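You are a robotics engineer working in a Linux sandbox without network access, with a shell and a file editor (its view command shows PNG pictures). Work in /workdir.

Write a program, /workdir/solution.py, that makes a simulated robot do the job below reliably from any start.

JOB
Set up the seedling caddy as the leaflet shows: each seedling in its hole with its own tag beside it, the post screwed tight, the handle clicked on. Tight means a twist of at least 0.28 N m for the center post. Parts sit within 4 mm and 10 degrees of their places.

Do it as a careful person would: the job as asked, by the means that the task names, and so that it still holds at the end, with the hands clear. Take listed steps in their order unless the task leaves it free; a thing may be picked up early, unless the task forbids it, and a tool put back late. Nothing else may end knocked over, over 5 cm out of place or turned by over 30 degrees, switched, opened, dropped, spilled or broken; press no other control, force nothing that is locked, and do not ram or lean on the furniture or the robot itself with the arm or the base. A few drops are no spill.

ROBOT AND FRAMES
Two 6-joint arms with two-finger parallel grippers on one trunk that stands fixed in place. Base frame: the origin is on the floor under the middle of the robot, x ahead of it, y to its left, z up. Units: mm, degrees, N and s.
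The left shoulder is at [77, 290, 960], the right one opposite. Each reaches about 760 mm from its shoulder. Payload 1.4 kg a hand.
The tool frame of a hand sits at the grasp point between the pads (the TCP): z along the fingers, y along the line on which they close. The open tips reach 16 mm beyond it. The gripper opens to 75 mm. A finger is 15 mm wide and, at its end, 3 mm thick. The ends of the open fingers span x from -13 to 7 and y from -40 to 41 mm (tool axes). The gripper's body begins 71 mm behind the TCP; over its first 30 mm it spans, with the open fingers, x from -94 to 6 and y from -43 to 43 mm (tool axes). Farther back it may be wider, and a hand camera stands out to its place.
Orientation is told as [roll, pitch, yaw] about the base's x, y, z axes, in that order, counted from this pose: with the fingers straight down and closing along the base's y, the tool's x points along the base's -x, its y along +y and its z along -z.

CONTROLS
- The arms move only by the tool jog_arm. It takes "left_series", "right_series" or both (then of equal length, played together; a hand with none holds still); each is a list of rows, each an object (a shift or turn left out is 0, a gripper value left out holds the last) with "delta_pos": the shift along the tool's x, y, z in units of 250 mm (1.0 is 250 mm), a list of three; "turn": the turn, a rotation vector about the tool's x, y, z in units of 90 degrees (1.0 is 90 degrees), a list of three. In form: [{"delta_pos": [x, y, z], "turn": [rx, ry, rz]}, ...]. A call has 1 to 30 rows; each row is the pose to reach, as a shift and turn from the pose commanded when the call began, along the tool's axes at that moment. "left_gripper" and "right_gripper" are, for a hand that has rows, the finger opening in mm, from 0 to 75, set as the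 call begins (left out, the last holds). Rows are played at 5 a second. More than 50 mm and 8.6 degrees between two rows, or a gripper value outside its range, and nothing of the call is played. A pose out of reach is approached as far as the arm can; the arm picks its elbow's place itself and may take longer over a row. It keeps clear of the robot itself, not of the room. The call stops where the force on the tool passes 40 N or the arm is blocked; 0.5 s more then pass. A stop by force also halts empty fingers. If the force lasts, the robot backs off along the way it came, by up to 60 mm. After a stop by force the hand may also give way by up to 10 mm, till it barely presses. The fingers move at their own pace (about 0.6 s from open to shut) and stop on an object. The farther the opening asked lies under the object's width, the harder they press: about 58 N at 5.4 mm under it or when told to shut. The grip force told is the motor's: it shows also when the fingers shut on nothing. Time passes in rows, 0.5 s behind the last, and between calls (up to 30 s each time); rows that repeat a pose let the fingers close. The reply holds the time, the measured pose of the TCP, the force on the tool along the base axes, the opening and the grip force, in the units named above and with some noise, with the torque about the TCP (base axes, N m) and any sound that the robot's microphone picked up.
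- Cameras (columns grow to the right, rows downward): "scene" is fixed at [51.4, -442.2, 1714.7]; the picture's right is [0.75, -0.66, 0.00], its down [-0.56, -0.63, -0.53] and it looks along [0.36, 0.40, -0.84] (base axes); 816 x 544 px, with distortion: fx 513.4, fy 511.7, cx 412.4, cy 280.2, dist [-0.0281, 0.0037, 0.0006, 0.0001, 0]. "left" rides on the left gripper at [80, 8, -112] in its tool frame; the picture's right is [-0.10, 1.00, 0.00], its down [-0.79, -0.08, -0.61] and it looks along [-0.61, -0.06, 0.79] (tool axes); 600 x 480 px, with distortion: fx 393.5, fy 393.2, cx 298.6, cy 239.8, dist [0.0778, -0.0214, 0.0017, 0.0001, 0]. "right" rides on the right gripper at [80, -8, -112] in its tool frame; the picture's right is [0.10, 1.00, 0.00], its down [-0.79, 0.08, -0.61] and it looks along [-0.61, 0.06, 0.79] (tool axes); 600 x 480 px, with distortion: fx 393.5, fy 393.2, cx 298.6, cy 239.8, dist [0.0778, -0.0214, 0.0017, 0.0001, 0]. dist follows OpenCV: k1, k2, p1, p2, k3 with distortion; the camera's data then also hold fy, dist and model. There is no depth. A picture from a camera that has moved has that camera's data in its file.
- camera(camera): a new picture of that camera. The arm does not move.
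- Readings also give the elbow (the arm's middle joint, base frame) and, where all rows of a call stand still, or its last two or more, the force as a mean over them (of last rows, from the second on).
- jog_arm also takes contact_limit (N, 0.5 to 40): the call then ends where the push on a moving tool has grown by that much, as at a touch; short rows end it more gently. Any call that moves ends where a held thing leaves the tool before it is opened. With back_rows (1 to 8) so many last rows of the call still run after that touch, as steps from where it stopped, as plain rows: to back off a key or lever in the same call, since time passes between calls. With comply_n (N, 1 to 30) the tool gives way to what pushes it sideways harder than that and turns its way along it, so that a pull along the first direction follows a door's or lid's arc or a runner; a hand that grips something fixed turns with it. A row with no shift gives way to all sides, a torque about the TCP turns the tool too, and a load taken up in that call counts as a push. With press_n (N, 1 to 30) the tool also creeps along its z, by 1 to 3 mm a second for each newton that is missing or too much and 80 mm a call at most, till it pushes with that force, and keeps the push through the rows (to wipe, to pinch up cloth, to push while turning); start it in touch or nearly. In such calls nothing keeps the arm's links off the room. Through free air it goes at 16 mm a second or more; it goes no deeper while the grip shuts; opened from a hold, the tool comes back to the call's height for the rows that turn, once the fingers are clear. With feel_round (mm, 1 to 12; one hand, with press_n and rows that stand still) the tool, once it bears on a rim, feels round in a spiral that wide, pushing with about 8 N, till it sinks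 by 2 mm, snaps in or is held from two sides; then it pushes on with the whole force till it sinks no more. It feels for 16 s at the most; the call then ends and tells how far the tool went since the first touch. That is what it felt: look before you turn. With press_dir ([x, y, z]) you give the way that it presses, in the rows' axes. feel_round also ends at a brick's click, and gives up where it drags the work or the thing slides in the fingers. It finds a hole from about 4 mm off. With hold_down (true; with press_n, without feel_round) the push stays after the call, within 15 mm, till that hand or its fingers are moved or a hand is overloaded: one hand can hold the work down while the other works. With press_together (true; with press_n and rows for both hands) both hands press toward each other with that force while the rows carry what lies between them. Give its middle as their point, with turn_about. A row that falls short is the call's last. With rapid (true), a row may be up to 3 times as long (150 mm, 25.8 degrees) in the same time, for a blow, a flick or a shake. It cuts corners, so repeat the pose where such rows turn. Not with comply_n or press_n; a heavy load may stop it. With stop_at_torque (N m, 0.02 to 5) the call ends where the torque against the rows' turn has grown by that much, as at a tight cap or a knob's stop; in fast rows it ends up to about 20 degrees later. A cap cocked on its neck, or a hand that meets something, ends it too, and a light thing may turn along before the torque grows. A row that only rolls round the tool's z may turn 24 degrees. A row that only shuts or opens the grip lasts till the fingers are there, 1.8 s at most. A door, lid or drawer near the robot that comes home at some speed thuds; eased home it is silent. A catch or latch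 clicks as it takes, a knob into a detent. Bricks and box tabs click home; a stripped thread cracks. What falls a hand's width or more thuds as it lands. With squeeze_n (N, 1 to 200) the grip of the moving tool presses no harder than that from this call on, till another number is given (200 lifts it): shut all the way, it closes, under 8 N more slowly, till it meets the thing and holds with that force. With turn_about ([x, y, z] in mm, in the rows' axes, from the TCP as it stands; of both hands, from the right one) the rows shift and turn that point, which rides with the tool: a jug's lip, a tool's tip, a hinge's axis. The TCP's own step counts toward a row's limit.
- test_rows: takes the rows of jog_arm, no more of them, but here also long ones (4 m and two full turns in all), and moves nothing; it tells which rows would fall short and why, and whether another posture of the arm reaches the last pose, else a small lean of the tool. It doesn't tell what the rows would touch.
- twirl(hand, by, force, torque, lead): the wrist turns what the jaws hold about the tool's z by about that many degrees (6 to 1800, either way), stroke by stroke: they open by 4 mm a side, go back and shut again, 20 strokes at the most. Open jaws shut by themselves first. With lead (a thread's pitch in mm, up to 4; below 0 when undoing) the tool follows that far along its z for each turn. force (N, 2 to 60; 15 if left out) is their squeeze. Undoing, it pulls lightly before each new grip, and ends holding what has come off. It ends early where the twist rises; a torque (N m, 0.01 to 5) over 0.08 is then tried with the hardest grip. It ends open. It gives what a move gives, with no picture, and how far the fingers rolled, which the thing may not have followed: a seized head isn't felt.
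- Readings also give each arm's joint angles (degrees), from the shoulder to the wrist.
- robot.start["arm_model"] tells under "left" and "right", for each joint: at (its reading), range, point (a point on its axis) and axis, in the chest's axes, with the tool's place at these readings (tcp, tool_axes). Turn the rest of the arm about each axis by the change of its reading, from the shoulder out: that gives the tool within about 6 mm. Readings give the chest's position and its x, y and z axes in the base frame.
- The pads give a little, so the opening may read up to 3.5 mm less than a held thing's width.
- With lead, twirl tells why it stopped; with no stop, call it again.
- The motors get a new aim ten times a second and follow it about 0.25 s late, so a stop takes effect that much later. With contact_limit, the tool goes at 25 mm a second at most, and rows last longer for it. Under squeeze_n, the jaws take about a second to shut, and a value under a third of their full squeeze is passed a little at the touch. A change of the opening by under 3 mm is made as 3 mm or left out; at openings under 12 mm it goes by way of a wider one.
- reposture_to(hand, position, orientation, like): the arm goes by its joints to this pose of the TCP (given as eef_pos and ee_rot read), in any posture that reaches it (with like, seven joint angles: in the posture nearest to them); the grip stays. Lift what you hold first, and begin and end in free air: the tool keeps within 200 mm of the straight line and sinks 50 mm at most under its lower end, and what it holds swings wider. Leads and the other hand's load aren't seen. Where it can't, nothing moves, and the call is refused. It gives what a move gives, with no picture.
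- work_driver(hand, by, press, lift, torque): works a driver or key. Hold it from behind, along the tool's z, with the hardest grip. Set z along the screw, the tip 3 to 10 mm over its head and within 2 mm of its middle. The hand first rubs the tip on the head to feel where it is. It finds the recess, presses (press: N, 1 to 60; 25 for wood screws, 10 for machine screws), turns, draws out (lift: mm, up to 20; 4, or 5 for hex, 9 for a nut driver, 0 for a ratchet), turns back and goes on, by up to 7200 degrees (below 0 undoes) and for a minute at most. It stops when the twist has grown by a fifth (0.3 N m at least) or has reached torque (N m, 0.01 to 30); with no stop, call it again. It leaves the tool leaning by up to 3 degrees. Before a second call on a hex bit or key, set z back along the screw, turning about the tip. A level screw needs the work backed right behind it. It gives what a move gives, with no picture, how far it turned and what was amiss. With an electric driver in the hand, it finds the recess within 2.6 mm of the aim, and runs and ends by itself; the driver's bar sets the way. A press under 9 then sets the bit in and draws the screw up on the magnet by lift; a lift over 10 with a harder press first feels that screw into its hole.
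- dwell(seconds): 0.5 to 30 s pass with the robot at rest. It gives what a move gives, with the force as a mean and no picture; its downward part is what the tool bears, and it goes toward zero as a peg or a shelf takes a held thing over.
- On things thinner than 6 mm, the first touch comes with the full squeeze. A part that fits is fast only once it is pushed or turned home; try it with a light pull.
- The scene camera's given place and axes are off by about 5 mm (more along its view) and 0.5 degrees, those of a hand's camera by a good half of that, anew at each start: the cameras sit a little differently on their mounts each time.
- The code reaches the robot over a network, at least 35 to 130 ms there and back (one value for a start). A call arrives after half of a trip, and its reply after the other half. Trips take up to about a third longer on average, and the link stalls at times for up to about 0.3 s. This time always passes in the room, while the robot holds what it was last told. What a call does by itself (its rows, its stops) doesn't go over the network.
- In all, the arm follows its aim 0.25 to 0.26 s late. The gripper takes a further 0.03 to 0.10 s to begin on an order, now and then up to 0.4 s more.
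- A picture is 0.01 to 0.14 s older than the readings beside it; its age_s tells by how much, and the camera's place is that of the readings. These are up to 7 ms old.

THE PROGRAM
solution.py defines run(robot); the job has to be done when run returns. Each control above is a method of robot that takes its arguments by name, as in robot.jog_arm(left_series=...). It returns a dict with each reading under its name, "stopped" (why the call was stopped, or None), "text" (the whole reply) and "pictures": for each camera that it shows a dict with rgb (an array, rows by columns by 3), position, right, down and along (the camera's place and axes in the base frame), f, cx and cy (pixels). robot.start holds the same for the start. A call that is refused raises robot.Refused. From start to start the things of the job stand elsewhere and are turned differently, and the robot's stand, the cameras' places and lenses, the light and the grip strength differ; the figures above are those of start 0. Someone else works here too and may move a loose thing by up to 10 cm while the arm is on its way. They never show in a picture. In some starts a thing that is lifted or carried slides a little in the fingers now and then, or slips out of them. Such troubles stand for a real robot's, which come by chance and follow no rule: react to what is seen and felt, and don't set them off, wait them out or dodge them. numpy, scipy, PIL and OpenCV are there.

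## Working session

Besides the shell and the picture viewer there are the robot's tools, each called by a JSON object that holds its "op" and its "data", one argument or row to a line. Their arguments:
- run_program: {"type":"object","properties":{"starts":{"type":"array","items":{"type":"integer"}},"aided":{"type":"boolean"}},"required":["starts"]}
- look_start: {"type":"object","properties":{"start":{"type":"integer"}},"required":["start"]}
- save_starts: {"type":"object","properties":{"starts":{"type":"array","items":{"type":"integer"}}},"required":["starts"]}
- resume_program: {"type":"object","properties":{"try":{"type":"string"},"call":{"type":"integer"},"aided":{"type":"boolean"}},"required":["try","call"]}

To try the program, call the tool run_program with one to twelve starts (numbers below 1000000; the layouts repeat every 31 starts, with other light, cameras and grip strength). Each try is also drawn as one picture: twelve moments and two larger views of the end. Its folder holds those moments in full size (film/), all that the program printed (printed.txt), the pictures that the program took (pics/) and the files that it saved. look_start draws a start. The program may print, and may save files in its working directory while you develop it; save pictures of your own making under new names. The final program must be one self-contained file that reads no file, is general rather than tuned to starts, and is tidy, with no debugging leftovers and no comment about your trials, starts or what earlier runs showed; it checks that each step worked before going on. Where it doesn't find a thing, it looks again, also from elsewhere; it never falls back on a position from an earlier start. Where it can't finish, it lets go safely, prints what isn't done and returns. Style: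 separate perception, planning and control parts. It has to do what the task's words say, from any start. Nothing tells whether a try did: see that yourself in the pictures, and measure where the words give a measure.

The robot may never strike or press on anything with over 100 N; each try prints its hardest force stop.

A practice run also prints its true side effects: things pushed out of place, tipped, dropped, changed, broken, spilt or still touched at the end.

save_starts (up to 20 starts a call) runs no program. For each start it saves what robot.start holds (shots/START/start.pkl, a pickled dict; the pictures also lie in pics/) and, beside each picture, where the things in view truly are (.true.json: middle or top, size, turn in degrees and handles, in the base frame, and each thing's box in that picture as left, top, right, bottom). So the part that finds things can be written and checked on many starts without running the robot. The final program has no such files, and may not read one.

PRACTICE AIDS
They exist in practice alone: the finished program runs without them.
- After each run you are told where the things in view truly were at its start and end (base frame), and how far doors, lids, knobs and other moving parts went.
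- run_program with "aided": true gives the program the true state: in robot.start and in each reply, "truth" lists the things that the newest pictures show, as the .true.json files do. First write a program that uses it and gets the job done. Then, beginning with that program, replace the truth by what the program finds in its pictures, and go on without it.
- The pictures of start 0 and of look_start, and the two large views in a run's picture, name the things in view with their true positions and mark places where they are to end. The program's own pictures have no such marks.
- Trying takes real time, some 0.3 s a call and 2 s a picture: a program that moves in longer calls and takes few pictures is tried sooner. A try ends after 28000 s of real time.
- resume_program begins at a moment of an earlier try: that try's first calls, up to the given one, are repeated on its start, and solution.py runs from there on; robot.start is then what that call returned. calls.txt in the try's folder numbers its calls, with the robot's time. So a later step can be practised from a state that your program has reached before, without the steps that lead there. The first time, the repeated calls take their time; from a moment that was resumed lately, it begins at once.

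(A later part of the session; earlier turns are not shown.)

```bash
cd /workdir/dev/src; cat 45_cal* 47_world*
```

```text
@dataclass
class Stance:
    """An arm's joints as read and as commanded, and its opening."""
    side: int
    read: np.ndarray
    command: np.ndarray
    opening: float


def camera_mount(side):
    return pose((80, 8 * side, -111.5), rot(Z, 5.6 * side) @ rot(Y, -37.73) @ rot(Z, 90))


class Calibration:
    """A Kalman filter over what the readings leave open.

    For each arm it holds the joints' offsets and their sag, the pose of the shoulder, the camera's seat, and a small
    rest that fades as the hand moves on. The poses of the landmarks follow: bench, tray and plate.
    """
    PLAY = np.array([0.15, 0.01, 0.005, 0.03, 0.06, 0.03])
    ARM_MEAN = [0] * 6 + [0, 1.4, 0.3, 4.9, 7, 0] + [0, 0, -3.8, 0, -1, 0] + [0] * 12
    ARM_SPREAD = ([1, 1, 1, 3, 2, 2.5] + [0.01, 0.3, 0.2, 0.6, 1, 0.01] + [13, 4, 4, 0.15, 0.2, 0.01]
                  + [2.5, 2.5, 3, 0.2, 0.2, 0.2] + [0.35] * 3 + [0.08] * 3)
    OFFSET, SAG, SHOULDER, SEAT, REST = np.split(np.arange(30), 5)
    LANDMARKS = dict(zip((BENCH, TRAY, PLATE), np.split(np.arange(60, 78), 3)))
    FIT_SPREAD = spread_of(0.15, 0.06)

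    def __init__(self):
        self.state = np.array(2 * self.ARM_MEAN + [0] * 18, float)
        self.spread = np.diag(np.square(2 * self.ARM_SPREAD + [1] * 18))
        self.origins = {}
        self.last_place = {1: np.zeros(3), -1: np.zeros(3)}

    def part(self, side, which, state=None):
        return (self.state if state is None else state)[..., which + 30 * (side < 0)]

    def stand(self, side, state=None):
        """How the whole arm is displaced."""
        return nudged(pose(shoulder(side)), self.part(side, self.SHOULDER, state)) @ pose(-shoulder(side))

    def joint_errors(self, side, joints, lag=0.0, state=None):
        """True joint angles less their readings; lag is the reading less the command."""
        levers = joint_torques(side, joints, carry(tool_at(side, joints), np.array([-44.0, 0, -110])), -Z)
        sag = self.part(side, self.SAG, state) * levers
        return self.part(side, self.OFFSET, state) + sag + self.PLAY * np.tanh(lag / 0.15) + 0.04 * lag

    def tool(self, stance, state=None):
        joints = stance.read + self.joint_errors(stance.side, stance.read, stance.read - stance.command, state)
        return nudged(self.stand(stance.side, state) @ tool_at(stance.side, joints), self.part(stance.side, self.REST, state))

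    def camera(self, stance, state=None):
        return self.tool(stance, state) @ nudged(camera_mount(stance.side), self.part(stance.side, self.SEAT, state))

    def readings_for(self, side, frames):
        """What the joints must read for the tool to be truly at these poses."""
        joints = joints_for(side, inverse(self.stand(side)) @ nudged(frames, -self.part(side, self.REST)))
        return joints - self.joint_errors(side, joints - self.part(side, self.OFFSET))

    def landmark(self, shape, state=None):
        return nudged(self.origins[shape], (self.state if state is None else state)[..., self.LANDMARKS[shape]])

    def place_landmark(self, shape, frame, spread):
        """Forgets where a landmark was, and begins anew from this pose."""
        index = self.LANDMARKS[shape]
        self.origins[shape] = frame
        self.state[index] = self.spread[index] = self.spread[:, index] = 0
        self.spread[np.ix_(index, index)] = spread

    def copy_landmark(self, source, copy):
        old, new = self.LANDMARKS[source], self.LANDMARKS[copy]
        self.origins[copy], self.state[new] = self.origins[source], self.state[old]
        self.spread[new] = self.spread[old]
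        self.spread[:, new] = self.spread[:, old]

    def loosen(self, shape, spread):
        """Allows for a landmark having been pushed."""
        self.spread[np.ix_(self.LANDMARKS[shape], self.LANDMARKS[shape])] += spread

    def arrive(self, stance):
        """Lets the rest fade by how far the hand has come since its last picture."""
        place = tool_at(stance.side, stance.read)[:3, 3]
        kept = np.exp(-(length(place - self.last_place[stance.side]) + 10) / 150)
        self.last_place[stance.side] = place
        rest = self.REST + 30 * (stance.side < 0)
        fade = np.ones(len(self.state))
        fade[rest] = kept
        self.state, self.spread = self.state * fade, self.spread * np.outer(fade, fade)
        self.spread[np.ix_(rest, rest)] += (1 - kept ** 2) * np.diag(np.square(self.ARM_SPREAD[-6:]))

    def appearance(self, view, stance, landmark, state):
        """Where a landmark would seem to be from the view's assumed pose, and how that changes with the state."""
        states = state + 0.01 * np.vstack([np.zeros(len(state)), np.eye(len(state))])
        frames = view.frame @ inverse(self.camera(stance, states)) @ landmark(states)
        return frames[0], change_between(frames[0], frames[1:]).T / 0.01

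    def expect(self, view, stance, landmark):
        """A landmark's pose and its spread, as the view should show it. Landmark maps a state to a pose."""
        frame, slopes = self.appearance(view, stance, landmark, self.state)
        return frame, slopes @ self.spread @ slopes.T + self.FIT_SPREAD

    def absorb(self, view, stance, landmark, fit):
        """Takes in a landmark's fit, and corrects the view's pose."""
        softening = np.linalg.inv(np.eye(6) + fit.information @ self.FIT_SPREAD)
        information, pull, state = softening @ fit.information, softening @ fit.pull, self.state
        for _ in range(3):
            frame, slopes = self.appearance(view, stance, landmark, state)
            gap = change_between(fit.frame, frame) + slopes @ (self.state - state)
            gain = self.spread @ slopes.T @ np.linalg.inv(np.eye(6) + information @ slopes @ self.spread @ slopes.T)
            state = self.state + gain @ (pull - information @ gap)
        spread = self.spread - gain @ information @ slopes @ self.spread
        self.state, self.spread = state, (spread + spread.T) / 2
        view.frame = self.camera(stance)


STOCK = {TRAY: 1, PLATE: 1, POST: 1, HANDLE: 1, CUP: 6, TAG: 6}
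PUSHED = spread_of((5, 5, 2), (3, 3, 5))
SHOVED = spread_of((5, 5, 0.2), (0.05, 0.05, 3))
SLID = spread_of((5, 1, 5), (3, 15, 3))
PINCH = 8 * Z


@dataclass(eq=False)
class Thing:
    """Its spread is told in base axes, or about the pinch in the tool's axes while it is held."""
    shape: Shape
    frame: np.ndarray
    spread: np.ndarray
    votes: np.ndarray = field(default_factory=lambda: np.zeros(3))
    last_seen: int = 0
    doubted: bool = False
    settled: bool = False
    in_tool: np.ndarray = None

    @property
    def kind(self):
        return KINDS[self.votes.argmax()] if self.votes.max() > 2 * np.sort(self.votes)[1] + 0.15 else None

    @property
    def name(self):
        return f"{self.kind} {self.shape.name}" if self.kind else self.shape.name

    @property
    def middle(self):
        return carry(self.frame, self.shape.centre)

    @property
    def tilt(self):
        return angle_between(self.frame[:3, 2], Z)

    @property
    def rest(self):
        return min(self.shape.rests, key=lambda rest: abs(rest.tilt - self.tilt))

    @property
    def held(self):
        return self.in_tool is not None

    @property
    def is_landmark(self):
        return self.shape in Calibration.LANDMARKS and not self.held


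class World:
    """What the pictures have shown so far."""

    def __init__(self):
        self.calibration = Calibration()
        self.things = []
        self.covered = False
        self.pictures = 0
        self.finger_fits = {1: 0, -1: 0}
        self.landmark_fits = {1: 0, -1: 0}

    def all(self, shape):
        return [thing for thing in self.things if thing.shape is shape]

    def one(self, shape):
        return next(iter(self.all(shape)), None)

    def lacks(self, shape):
        return sum(not thing.doubted for thing in self.all(shape)) < STOCK[shape]

    def just_saw(self, thing):
        """Whether the last picture showed the thing, or the caddy on which it has its place."""
        return self.pictures in (thing.last_seen, thing.settled and self.base.last_seen)

    @property
    def base(self):
        """The thing by which the caddy is seen: the tray, or the plate once that covers it."""
        return self.one(PLATE if self.covered else TRAY)

    @property
    def bench(self):
        """The bench's frame: level, where the tray stood at first."""
        frame = self.calibration.landmark(BENCH)
        return pose((*frame[:2, 3], BOARD_TOP), rot(Z, wrapped(heading(frame[:3, 0]), 180)))

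    @property
    def caddy(self):
        """The frame of the berths, which is the tray's."""
        frame = self.base.frame @ pose(-PLATE_SEAT * self.covered * Z)
        return frame @ pose(axes=rot(Z, 180 * (frame[0, 0] < 0)))

    def over_caddy(self, points):
        return np.all(np.abs(carry(inverse(self.caddy), points)[..., :2]) < (98, 122), -1)

    def anchor(self, thing):
        """The landmark with which a thing moves."""
        if self.covered and self.over_caddy(thing.middle):
            return PLATE
        return thing.shape if thing.is_landmark else BENCH

    def riders(self):
        return [thing for thing in self.things if self.anchor(thing) is self.base.shape and not thing.held]

    def solids(self, without=()):
        placed = [(solid, thing.frame) for thing in self.things if thing not in without for solid in thing.shape.solids]
        if self.base:
            bench = self.bench
            placed += [(solid, bench) for solid in BENCH.solids]
        return placed + [(solid, np.eye(4)) for solid in TRUNK.solids]

    def supports(self, spacing):
        """Places all over the bench at which a thing could lie."""
        x, y = grid(np.arange(-280, 230, spacing), np.arange(-620, 560, spacing))
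        heights = np.where((np.abs(x + 20) < 175) & (np.abs(y) < 430), 0, TABLE_TOP - BOARD_TOP)
        places = carry(self.bench, np.column_stack([x, y, heights]))
        places[self.over_caddy(places), 2] = BOARD_TOP + (PLATE_SEAT if self.covered else TRAY_FLOOR)
        return places

    def put(self, thing, frame, spread):
        """Notes that a thing should now rest at this pose. It is doubted till a picture bears that out."""
        thing.frame, thing.spread, thing.in_tool, thing.doubted, thing.settled = frame, spread, None, True, False
        if thing.is_landmark:
            self.calibration.place_landmark(thing.shape, frame, spread)
            if BENCH not in self.calibration.origins:
                self.calibration.copy_landmark(TRAY, BENCH)

    def cover(self):
        """Notes that the plate lies level on the tray."""
        plate, self.covered = self.one(PLATE), True
        height = self.one(TRAY).frame[2, 3] + PLATE_SEAT
        plate.frame = pose((*plate.frame[:2, 3], height), rot(Z, heading(plate.frame[:3, 0])))
        self.calibration.place_landmark(PLATE, plate.frame, spread_of((1, 1, 0.2), (0.05, 0.05, 0.3)))

    def touch_caddy(self, shift):
        """Allows for the caddy having slid by about so much."""
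        self.calibration.loosen(self.base.shape, spread_of((shift, shift, 0.05), (0.02, 0.02, shift / 2)))

    def move_caddy(self, change):
        for thing in self.riders():
            thing.frame = change @ thing.frame
        self.calibration.place_landmark(self.base.shape, self.base.frame, SHOVED)


class Observer:
    """Takes one picture into the world: follows what is known, doubts what has gone, searches for what is missing."""

    def __init__(self, world, view, stance):
        self.world, self.calibration, self.view, self.stance = world, world.calibration, view, stance

    def observe(self):
        world, side = self.world, self.stance.side
        world.pictures += 1
        self.calibration.arrive(self.stance)
        self.view.frame = self.calibration.camera(self.stance)
        self.carry_along()
        if world.finger_fits[side] < 3 and self.stance.opening > 70:
            self.fit_fingers()
        self.view.hide_fingers(self.calibration.tool(self.stance), self.stance.opening)
        if world.base:
            self.follow_caddy()
        else:
            x, y = grid(np.arange(300, 700, 14), np.arange(-250, 400, 14))
            self.search(TRAY, np.column_stack([x, y, np.full(len(x), BOARD_TOP)]))
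        loose = [shape for shape in STOCK if shape is not TRAY and not (shape is PLATE and world.covered)]
        for shape in loose:
            for thing in world.all(shape):
                self.follow(thing)
        for shape in loose:
            if world.lacks(shape) and world.landmark_fits[side] >= 2:
                self.search(shape, world.supports(max(4.0, shape.radius / 14)))

    def carry_along(self):
        for thing in self.world.things:
            if thing.held:
                thing.frame = self.calibration.tool(self.stance) @ thing.in_tool

    def fit_fingers(self):
        landmark = functools.partial(self.calibration.tool, self.stance)
        fit = fit_edges(self.view, lambda tool: finger_edges(self.view, tool, self.stance.opening),
                        *self.calibration.expect(self.view, self.stance, landmark), None, 30)
        if fit.quality > 0.6:
            self.calibration.absorb(self.view, self.stance, landmark, fit)
            self.world.finger_fits[self.stance.side] += 1

    def matcher(self, thing=None):
        """A matcher that is blind to the leaflet and to the other things, but for the caddy's base."""
        world = self.world
        others = [other for other in world.things
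                  if other is not thing and not other.doubted and not (other.is_landmark and world.covered)]
        covers = [carry(other.frame, solid.corners) for other in others for solid in other.shape.solids]
        if world.base:
            covers.append(carry(world.bench, LEAFLET_FACE))
        return Matcher(self.view, covers)

    def vagueness(self, thing):
        """The spread that the calibration leaves in where a resting thing shows."""
        anchor, landmark = self.world.anchor(thing), self.calibration.landmark
        if anchor not in self.calibration.origins:
            return self.calibration.expect(self.view, self.stance, lambda states: thing.frame)[1]
        on_anchor = inverse(landmark(anchor)) @ thing.frame
        return self.calibration.expect(self.view, self.stance, lambda states: landmark(anchor, states) @ on_anchor)[1]

    def measure(self, thing, disturbed=False):
        """Fits a thing's edges where it should be, or farther around if it may have been disturbed."""
        squash, starts = np.eye(4), [None]
        if thing.held:
            tool = self.calibration.tool(self.stance)
            lever = np.eye(6)
            lever[:3, 3:] = np.radians(np.cross(np.eye(3), thing.in_tool[:3, 3] - PINCH)).T
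            lever = np.kron(np.eye(2), tool[:3, :3]) @ lever
            spread = lever @ (thing.spread + disturbed * SLID) @ lever.T
            across = thing.in_tool[1, :3]
            along = np.cross(across, Z)
            squash[:3, :3] += thing.shape.give * (np.outer(along, along) - np.outer(across, across))
            if disturbed:
                starts = list(tool @ pose(PINCH, rot(Y, np.arange(-30, 31, 10))) @ pose(-PINCH) @ thing.in_tool)
        else:
            spread = self.vagueness(thing) + (not thing.is_landmark) * thing.spread
            spread += disturbed * (SHOVED if thing is self.world.base else PUSHED)
        if disturbed and thing is not self.world.base:
            starts.append(self.matcher(thing).climb(thing.rest.patches, thing.frame, spread)[0])
        placed = self.world.solids([thing])
        return max((fit_shape(self.view, thing.shape, placed, thing.frame, spread, start, squash) for start in starts),
                   key=lambda fit: fit.agreed * fit.quality)

    def follow(self, thing):
        """Returns whether the picture speaks against the thing being where it should be."""
        fit = self.measure(thing)
        if fit.quality < (0.8 if thing.held else 0.7) and fit.seen >= (90 if thing.is_landmark else 20):
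            wider = self.measure(thing, disturbed=True)
            if wider.holds and wider.agreed > 1.15 * fit.agreed + 3:
                fit = wider
                if thing.is_landmark:
                    self.calibration.loosen(thing.shape, SHOVED)
        if fit.holds:
            self.accept(thing, fit)
        gone = fit.seen >= (70 if thing.is_landmark else 25) and fit.quality < 0.45
        thing.doubted |= gone and not thing.settled
        return gone

    def follow_caddy(self):
        """Follows the caddy's base, and searches round its old place if it has gone."""
        world, base = self.world, self.world.base
        if not self.follow(base):
            return
        base.doubted = True
        floor = carry(base.frame, base.shape.corners)[:, 2].min()
        x, y = grid(np.arange(-130, 131, 10), np.arange(-130, 131, 10))
        places = np.column_stack([x, y, 0 * x]) + (*base.frame[:2, 3], floor)
        for frame, _ in Matcher(self.view).search(base.shape, base.rest, places, 2):
            yaw = wrapped(heading(frame[:3, 0]) - heading(base.frame[:3, 0]), 180)
            change = nudged(base.frame, (*(frame - base.frame)[:2, 3], 0, 0, 0, yaw)) @ inverse(base.frame)
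            placed = [(solid, change @ thing.frame) for thing in world.riders() if thing is not base
                      for solid in thing.shape.solids]
            fit = fit_shape(self.view, base.shape, placed, change @ base.frame, SHOVED + self.vagueness(base))
            if fit.quality > 0.7 and fit.agreed > 80:
                world.move_caddy(change)
                self.accept(base, fit)
                return

    def accept(self, thing, fit):
        thing.last_seen, thing.doubted = self.world.pictures, False
        if thing.is_landmark:
            self.recalibrate(thing.shape, fit)
        elif thing.held:
            thing.frame, thing.in_tool = fit.frame, inverse(self.calibration.tool(self.stance)) @ fit.frame
        else:
            loose = fit.spread + self.vagueness(thing) + spread_of(1.5, 1.5)
            thing.frame = fit.frame
            thing.spread = np.linalg.inv(np.linalg.inv(loose) + np.linalg.inv(thing.rest.spread))
        if thing.shape.kind_colours:
            thing.votes = thing.votes + kind_votes(self.view, thing.shape, thing.frame, self.world.solids([thing]))

    def recalibrate(self, shape, fit):
        """Takes a landmark's fit into the calibration. Each thing keeps its pose against its anchor."""
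        world, landmark = self.world, self.calibration.landmark
        anchors = [world.anchor(thing) for thing in world.things]
        on_anchors = [inverse(landmark(anchor)) @ thing.frame for thing, anchor in zip(world.things, anchors)]
        self.calibration.absorb(self.view, self.stance, functools.partial(landmark, shape), fit)
        world.landmark_fits[self.stance.side] += fit.agreed > 80
        for thing, anchor, on_anchor in zip(world.things, anchors, on_anchors):
            thing.frame = landmark(anchor) @ on_anchor
        self.carry_along()

    def search(self, shape, places):
        world = self.world
        for rest in shape.rests:
            for frame, score in self.matcher().search(shape, rest, places, STOCK[shape] + 3):
                if score > 0.3 and world.lacks(shape) and self.matcher().score(rest.patches, frame[None])[0] > 0.3:
                    middle = carry(frame, shape.centre)
                    support = places[length((places - middle)[:, :2]).argmin(), 2]
                    laid = shape.resting(rest.tilt, heading(-frame[:3, 2] if rest.tilt else frame[:3, 0]))
                    self.consider(Thing(shape, shifted(laid, (*middle[:2], support)), rest.spread), frame)

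    def consider(self, thing, start):
        """Lets a find join the world if its edges bear it out. It takes the place of a doubted thing."""
        world, shape = self.world, thing.shape
        doubted = [other for other in world.all(shape) if other.doubted and not other.held]
        spread = thing.spread + self.vagueness(thing)
        fit = fit_shape(self.view, shape, world.solids(doubted), thing.frame, spread, start)
        votes = kind_votes(self.view, shape, fit.frame, []) if shape.kind_colours else np.ones(1)
        gaps = {other: length(other.middle - carry(fit.frame, shape.centre)) for other in world.all(shape)}
        twice = any(gap < 25 for other, gap in gaps.items() if other not in doubted)
        if fit.quality < 0.78 or fit.agreed <= max(20, 0.7 * shape.radius) or votes.max() < 0.15 or twice:
            return
        same = [other for other in doubted if gaps[other] < 25]
        akin = [other for other in doubted if other.kind in (None, KINDS[votes.argmax()])]
        if same or len(gaps) == STOCK[shape]:
            if not same + akin:
                return
            world.things.remove(min(same or akin, key=gaps.get))
        world.things.append(thing)
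        world.put(thing, thing.frame, thing.spread)
        self.accept(thing, fit)
```

```bash
cd /workdir/dev/src; cat 50_plan*
```

```text
# ---------------------------------------------------------------------------------------------------
# Planning: where to look from, how to grasp, and which way to go
# ---------------------------------------------------------------------------------------------------

STANDOFF = 50.0
LIFT = 35.0
NEVER = np.inf


class Obstacles:
    """Placed solids, for clearance tests."""

    def __init__(self, placed):
        self.planes, bounds = [], []
        for solid, frame in placed:
            normals, corners = solid.planes[:, :3] @ frame[:3, :3].T, carry(frame, solid.corners)
            self.planes.append((normals.T, solid.planes[:, 3] - normals @ frame[:3, 3] + 3 * solid.soft))
            bounds.append((corners.min(0), corners.max(0)))
        self.low, self.high = np.moveaxis(np.array(bounds), 1, 0)

    def clearance(self, frames, skin, enough=15.0):
        """For each pose of a skin of points, its distance from the nearest solid, up to what is enough."""
        points = carry(frames.reshape(-1, 4, 4), skin)
        least = np.full(len(points), enough)
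        near = np.all((points.min(1)[:, None] < self.high + enough) & (points.max(1)[:, None] > self.low - enough), -1)
        for index in np.flatnonzero(near.any(0)):
            chosen = np.flatnonzero(near[:, index])
            close = np.all((points[chosen] > self.low[index] - enough) & (points[chosen] < self.high[index] + enough), -1)
            rows, columns = np.nonzero(close)
            normals, offsets = self.planes[index]
            np.minimum.at(least, chosen[rows], (points[chosen[rows], columns] @ normals + offsets).max(1))
        return least.reshape(frames.shape[:-2])


def lines(frames, ways, distances):
    """Each pose shifted along its way by each of the distances."""
    return pose(np.asarray(ways)[..., None, :] * np.asarray(distances, float)[:, None]) @ frames[..., None, :, :]


def shortfall(values, least, ample):
    """A cost of 1 at the least value that will do, falling to 0 at an ample one."""
    return np.where(values < least, NEVER, (np.clip(ample - values, 0, None) / (ample - least)) ** 2)


def cheapest(bounds, extra_cost, patience=None):
    """The index and cost of the best choice, where extra costs are slow to get and never negative.

    With patience, only so many more choices are tried once one will do.
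    """
    best, tried = (None, NEVER), 0
    for index in np.argsort(bounds):
        if bounds[index] >= best[1] or tried == patience:
            break
        tried += best[1] < NEVER
        best = min(best, (index, bounds[index] + extra_cost(index)), key=lambda pair: pair[1])
    return best


def subdivided(side, corners, shift, angle):
    """Joint angles along straight lines through the corners, in steps of the tool no longer than given."""
    steps = [corners[:1]]
    for start, end in zip(corners, corners[1:]):
        tools = tool_at(side, np.linspace(start, end, 13))
        changes = change_between(tools[:-1], tools[1:])
        count = int(np.ceil(12 * max(length(changes[:, :3]).max() / shift, length(changes[:, 3:]).max() / angle)))
        steps.append(np.linspace(start, end, count + 1)[1:])
    return np.vstack(steps)


def likeliest_spot(misses, leeway):
    """Where a hole most likely lies, after pecks that missed it at these offsets from where it was seen."""
    spots = np.column_stack(grid(np.linspace(-4, 4, 33), np.linspace(-4, 4, 33), [0])) * leeway
    chances = (1 + (length(spots) / (2 * leeway)) ** 2) ** -2
    for miss in misses:
        chances *= 1 - 0.9 * np.exp(-(length((spots - miss)[:, :2]) / leeway) ** 2)
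    return spots[chances.argmax()]


def off_centre(side, tools, point):
    """How far a point lies toward the border of the picture, which is at 1."""
    seen = carry(inverse(tools @ camera_mount(side)), point)
    across, down = np.degrees(np.arctan2(seen[..., 0], seen[..., 2])), np.degrees(np.arctan2(seen[..., 1], seen[..., 2]))
    return np.maximum(np.abs(across) / 35, np.abs(down + 6) / 24)


@dataclass(eq=False)
class Berth:
    """A place for a thing: its equally good poses in the caddy's frame, and the lift at which it comes free there."""
    shape: Shape
    poses: np.ndarray
    depth: float = 0.0
    kind: str = None

    @classmethod
    def upright(cls, shape, place, depth, kind=None):
        return cls(shape, pose(place, rot(Z, np.arange(0, 360, shape.period or 15.0))), depth, kind)

    @property
    def name(self):
        return f"{self.kind} {self.shape.name}" if self.kind else self.shape.name

    def miss(self, caddy, frame):
        """How far a pose is from the berth: across and in height (mm), and in angle."""
        changes = change_between(self.poses, inverse(caddy) @ frame)
        angle = length(changes[:, 3:]).min() if self.shape.period else angle_between(caddy[:3, 2], frame[:3, 2])
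        return length(changes[0, :2]), abs(changes[0, 2]), angle

    def holds(self, caddy, thing):
        return not thing.held and thing.kind == self.kind and np.all(np.less(self.miss(caddy, thing.frame), (5, 3, 7)))


POST_SEAT, THREAD, SNAP = PLATE_SEAT + HUB_TOP, 5.5, 1.5
PLATE_BERTH = Berth.upright(PLATE, PLATE_SEAT * Z, STUD_TIP - PLATE_SEAT + 4)
CUP_BERTHS = [Berth.upright(CUP, (*at, TRAY_FLOOR), PLATE_SEAT - TRAY_FLOOR, kind) for at, kind in LEAFLET.items()]
TAG_BERTHS = [Berth.upright(TAG, (*at, PLATE_SEAT), SOCKET_TOP, kind) for at, kind in SOCKETS.items()]
POST_LOOSE, POST_BERTH = (Berth.upright(POST, (POST_SEAT + rise) * Z, STUD_TIP - POST_SEAT - rise) for rise in (THREAD, 0))
HANDLE_LOOSE, HANDLE_BERTH = (Berth.upright(HANDLE, (POST_SEAT + POST_SHOULDER + rise) * Z, POST_TOP - POST_SHOULDER - rise)
                              for rise in (SNAP, 0))
HANDLE_ANY_WAY = Berth(HANDLE, HANDLE_LOOSE.poses[0] @ pose(axes=rot(Z, np.arange(0, 360, 10.0))), HANDLE_LOOSE.depth)


@dataclass
class Transfer:
    """One carry: the arm, the tool in the thing's frame, where it ends, and the open hand's way at each end."""
    side: int
    grasp: np.ndarray
    berth: Berth
    goal: np.ndarray
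    way_in: np.ndarray
    way_out: np.ndarray
    cost: float


class Station:
    """Rates the tool poses at which one arm takes a thing up or sets it down."""
    WAYS = np.array([0.0, 0.5, 1.0])
    GRAZE = 9.0

    def __init__(self, planner, side, thing):
        self.planner, self.side, self.shape = planner, side, thing.shape
        self.obstacles = Obstacles([(solid, shifted(frame, -self.GRAZE * Z) if solid in BENCH.solids[:2] else frame)
                                    for solid, frame in planner.world.solids(without=[thing])])
        self.open_hand = hand_skin(side, self.shape.opening)
        self.extremes = self.open_hand[ConvexHull(self.open_hand).vertices]
        self.least_gap = -5 if thing.held else 1
        self.known = {}

    def bound(self, frames, grasps):
        """For each pose of the thing and each grasp, the cost that follows from the floor and the arm's posture."""
        tools = frames[..., None, :, :] @ grasps
        floors = carry(frames, self.shape.corners)[..., 2].min(-1, keepdims=True)
        costs = (angle_between(tools[..., :3, 2], -Z) / 50) ** 2
        heights = tools[..., 2, :3] @ self.extremes.T + tools[..., 2, 3:] - np.minimum(floors, BOARD_TOP)[..., None]
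        costs += 2 * shortfall((heights + 9 * (self.extremes[:, 2] > 0)).min(-1), 6, 12)
        usable = costs < NEVER
        costs[usable] += 3 * shortfall(self.planner.room(self.side, lines(tools[usable], Z, (0, LIFT))).min(-1), 3, 20)
        return costs

    def rate(self, frame, grasp):
        """The cost of how tight it is there, and the best way for the open hand to come or go."""
        tool = frame @ grasp
        key = np.round(tool[:3] * (30, 30, 30, 1)).astype(int).tobytes()
            self.known[key] = self.examine(frame, tool)

    def examine(self, frame, tool):
        if self.obstacles.clearance(tool, self.open_hand, 2.0) < 1.5:
            return NEVER, Z
        ways = unit(np.outer(self.WAYS, Z) - np.outer(1 - self.WAYS, tool[:3, 2]))
        stops = lines(tool, ways, (0, 8, 18, 32, STANDOFF))
        gaps = self.obstacles.clearance(stops, self.open_hand, 12.0)
        own = Obstacles([(solid, frame) for solid in self.shape.solids]).clearance(stops, self.open_hand, 4.0)
        costs = 4 * shortfall(gaps.min(1), 1.5, 9) + shortfall(gaps[:, -1], 4, 12) + shortfall(own.min(1), self.least_gap, 4)
        costs += shortfall(self.planner.room(self.side, stops).min(1), 2, 8)
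        costs += 2 * np.clip(off_centre(self.side, stops[:, -1], carry(frame, self.shape.centre)) - 0.5, 0, 1) ** 2
        rise = self.obstacles.clearance(lines(tool, Z, (15, LIFT)), hand_skin(self.side, self.shape.width), 8.0)
        return costs.min() + 2 * shortfall(rise.min(), 1.5, 8), ways[costs.argmin()]


class Errand:
    """Plans how one thing gets to a berth: in one carry, or with stopovers at which it is grasped anew."""
    REGRASP, MOST_CARRIES = 3.0, 3

    def __init__(self, planner, thing, berth, holder=None):
        self.world, self.thing, self.berth = planner.world, thing, berth
        self.stations = [Station(planner, side, thing) for side in SIDES.values()]
        self.grasps = np.vstack([inverse(thing.in_tool)[None], thing.shape.grasps]) if thing.held else thing.shape.grasps
        self.holds = list(itertools.product(self.stations, self.grasps))
        self.holder = holder

    def plan(self):
        """The first carry, with the cost of the whole errand; None if there is no way."""
        direct = self.search([], NEVER)
        if self.thing.settled or direct and direct.cost < self.REGRASP + 2:
            return direct
        return self.search(self.stopovers(), direct.cost if direct else NEVER) or direct

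    def search(self, stopovers, limit):
        """Takes the cheapest chain by the bounds and looks at it closely, till one bears the close look."""
        ends = [(None, None)] + [(berth, goal) for berth in (self.berth, *stopovers) for goal in berth.poses]
        frames = np.array([self.thing.frame] + [self.world.caddy @ goal for _, goal in ends[1:]])
        costs = np.hstack([station.bound(frames, self.grasps) for station in self.stations])
        ways = {}
        if self.thing.held:
            present = 0 if self.holder == self.stations[0].side else len(self.grasps)
            costs[0] = np.where(np.arange(len(self.holds)) == present, 0, NEVER)
            ways[0, present] = Z
        while True:
            cost, chain = self.cheapest_chain(costs)
            if cost >= limit:
                return None
            if all(link in ways for link in chain):
                (station, grasp), end = self.holds[chain[0][1]], ends[chain[1][0]]
                return Transfer(station.side, grasp, *end, ways[chain[0]], ways[chain[1]], cost)
            for place, hold in set(chain) - set(ways):
                station, grasp = self.holds[hold]
                extra, ways[place, hold] = station.rate(frames[place], grasp)
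                costs[place, hold] += extra

    def cheapest_chain(self, costs):
        """The cost and the pairs of place and hold, from row 0 of the table to one of the berth's rows."""
        first_stop = 1 + len(self.berth.poses)
        waiting = np.where(np.arange(len(costs)) < first_stop, 0.0, NEVER)
        waiting[0], stages = NEVER, []
        for _ in range(self.MOST_CARRIES if first_stop < len(costs) else 1):
            open_rows = np.flatnonzero(waiting < NEVER)
            totals = costs[open_rows] + waiting[open_rows, None]
            onward = costs + totals.min(0)
            stages.append((onward.argmin(1), open_rows[totals.argmin(0)]))
            waiting[first_stop:] = onward[first_stop:].min(1) + self.REGRASP
        place, chain = 0, []
        for holds, places in reversed(stages):
            if not 0 < place < first_stop:
                chain += [(place, holds[place]), (places[holds[place]], holds[place])]
                place = chain[-1][0]
        return onward[0].min(), chain

    def stopovers(self):
        """Free holes and sockets, and free places on the board."""
        shape, bench, caddy = self.thing.shape, self.world.bench, self.world.caddy
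        obstacles = self.stations[0].obstacles
        free = [Berth(shape, other.poses[::1 if shape.period else 6], other.depth) for other in CUP_BERTHS + TAG_BERTHS
                if other.shape is shape and other is not self.berth
                and all(other.miss(caddy, thing.frame)[0] > 30 or thing.held for thing in self.world.all(shape))]
        free += [HANDLE_ANY_WAY] * (shape is HANDLE)
        x, y = grid(np.arange(-150, 91, 60), np.arange(-360, 361, 60))
        places = np.column_stack([x, y, 0 * x])
        spots, standing = carry(bench, places)[:, None, :2], obstacles.high[:, 2] > BOARD_TOP + 2
        gaps = length(spots - np.clip(spots, obstacles.low[standing, :2], obstacles.high[standing, :2])).min(1)
        places = places[(gaps > shape.radius + 15) & (x > shape.radius - 195)]
        return free + [Berth(shape, inverse(caddy) @ bench @ shifted(shape.resting(rest.tilt, np.arange(0, 360, 30.0)), place))
                       for place in places[::1 + len(places) // 14] for rest in shape.rests if rest.steady]


class Planner:
    MARGIN = 22.0
    RAISING = np.array([0, -1, 0, 1, 0, 0])
    SIGHT = rot(Y, -24) @ Z
    SWEEP_STEP, SWEEP_STEPS = 6.0, 27

    def __init__(self, world):
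        self.world, self.calibration = world, world.calibration

    def room(self, side, tools):
        return room_left(self.calibration.readings_for(side, tools))

    def tools(self, side, joints):
        return self.calibration.tool(Stance(side, joints, joints, 0))

    def park(self, side):
        return joints_for(side, pose((258, 473 * side, 1000), hand_axes(40 * side, 10)))

    def route(self, side, start, end, skin, without=()):
        """Corners of a clear way between two sets of joint readings, raised as little as will do."""
        obstacles = Obstacles(self.world.solids(without))
        at_ends = obstacles.clearance(self.tools(side, np.array([start, end])), skin, self.MARGIN)
        best = (-NEVER, None)
        for rises in sorted(itertools.product((0, 4, 9, 15, 23, 33), repeat=2), key=sum):
            raised = np.array([start, end]) + np.outer(rises, self.RAISING)
            corners = np.array([start, *np.clip(raised, np.minimum(raised, LOWEST + 3), np.maximum([start, end], HIGHEST - 3)), end])
            tools = self.tools(side, subdivided(side, corners, 14, 4))
            run = np.concatenate([[0], np.cumsum(length(np.diff(tools[:, :3, 3], axis=0)))])
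            needed = np.minimum(self.MARGIN, np.minimum(at_ends[0] + run / 4, at_ends[1] + (run[-1] - run) / 4) - 2)
            gaps = obstacles.clearance(tools, skin, self.MARGIN)
            if np.all(gaps >= needed):
                return corners
            best = max(best, ((gaps - np.minimum(needed, 8)).min(), corners), key=lambda pair: pair[0])
        if best[0] < 0:
            raise Trouble("the hand has no clear way")
        return best[1]

    def lookout(self, side, target, distance, earlier, floor, without, toward):
        """A tool pose from which the camera sees a point, unlike the earlier camera places; None if there is none."""
        axes = hand_axes(*grid(np.arange(-180, 180, 15), np.arange(-30, 61, 7.5)))
        eyes = target - distance * axes @ self.SIGHT
        tools = pose(eyes - axes @ camera_mount(side)[:3, 3], axes)
        costs = 2 * shortfall(self.room(side, tools), 4, 25) + (angle_between(eyes - target, toward) / 35) ** 2
        costs += np.where(tools[:, 2, 3] < floor, NEVER, 0)
        for eye in earlier:
            costs += 2 * shortfall(angle_between(eyes - target, eye - target), -1, 35)
        placed = self.world.solids(without)
        obstacles, skin = Obstacles(self.world.solids()), hand_skin(side, 75)

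        def hindrance(index):
            hidden = blocked(eyes[index], target + 12 * np.array([X, -X, Y, -Y, Z]), placed).mean()
            return 3 * hidden + shortfall(obstacles.clearance(tools[index], skin, 35.0), 20, 35)

        index, cost = cheapest(costs, hindrance)
        return tools[index] if cost < NEVER else None

    def escape(self, side, tool, skin, without):
        """The tool pose to which a hand gets away most freely."""
        ways = unit(np.outer(Station.WAYS, Z) - np.outer(1 - Station.WAYS, tool[:3, 2]))
        stops = lines(tool, ways, (10, 25, STANDOFF))
        merits = Obstacles(self.world.solids(without)).clearance(stops, skin, 8.0).sum(1) + Station.WAYS
        return stops[np.argmax(merits + 5 * np.minimum(self.room(side, stops).min(1) - 2, 0)), -1]

    def free_shift(self, shift):
        """As much of a shift of the caddy as the things round it allow."""
        base, shares = self.world.base, np.linspace(0, 1, 11)
        outline = crease(rounded(98, 122, 12, 3 - PLATE_SEAT), 8)[:, :3]
        skin = np.vstack([outline + rise * Z for rise in (0, 13, 26)])
        gaps = Obstacles(self.world.solids(self.world.riders())).clearance(lines(base.frame, shift, shares), skin, 2.5)
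        return shift * shares[np.cumprod(gaps >= min(gaps[0], 2.0)).sum() - 1]

    def sweep(self, post):
        """The arm and the longest clockwise run of tool poses round an upright post's origin."""
        choices = []
        for side, tilt in itertools.product(SIDES.values(), range(0, 51, 10)):
            station = Station(self, side, post)
            grasps = grips(hand_axes(np.arange(720, 0, -self.SWEEP_STEP), tilt), POST_GRIP * Z, 6)
            tools = shifted(grasps, post.frame[:3, 3])
            free = self.room(side, tools) > 8
            free[free] = station.obstacles.clearance(tools[free], station.open_hand, 8.0) > 5 if free.any() else False
            run = max(np.split(grasps, np.flatnonzero(~free)), key=len)[1:]
            spare = max(0, len(run) - self.SWEEP_STEPS)
            choices.append((len(run) - spare - tilt / 8, side, run[spare // 2:][:self.SWEEP_STEPS]))
        _, side, run = max(choices, key=lambda choice: choice[0])
        if len(run) < 6:
            raise Trouble("no hand can turn the post")
        return side, run

    def push(self, point, without):
        """The arm and the tool pose with which the shut fingers best push down on a point."""
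        azimuths, tilts = grid(np.arange(0, 360, 10), np.arange(0, 61, 5))
        axes = hand_axes(azimuths, tilts)
        tools = grips(axes, point - np.minimum(tilts / 5, 6)[:, None] * axes[:, :, 0], 0)
        obstacles, choices = Obstacles(self.world.solids(without)), []
        for side in SIDES.values():
            costs = (tilts / 40) ** 2
            costs += 2 * shortfall(self.room(side, lines(tools, Z, (0, LIFT))).min(1), 3, 20)
            skin = hand_skin(side, 0)
            index, cost = cheapest(costs, lambda index: shortfall(obstacles.clearance(tools[index], skin, 20.0), 8, 20))
            choices.append((cost, side, index))
        cost, side, index = min(choices, key=lambda choice: choice[0])
        if cost == NEVER:
            raise Trouble("no hand can push there")
        return side, tools[index]
```

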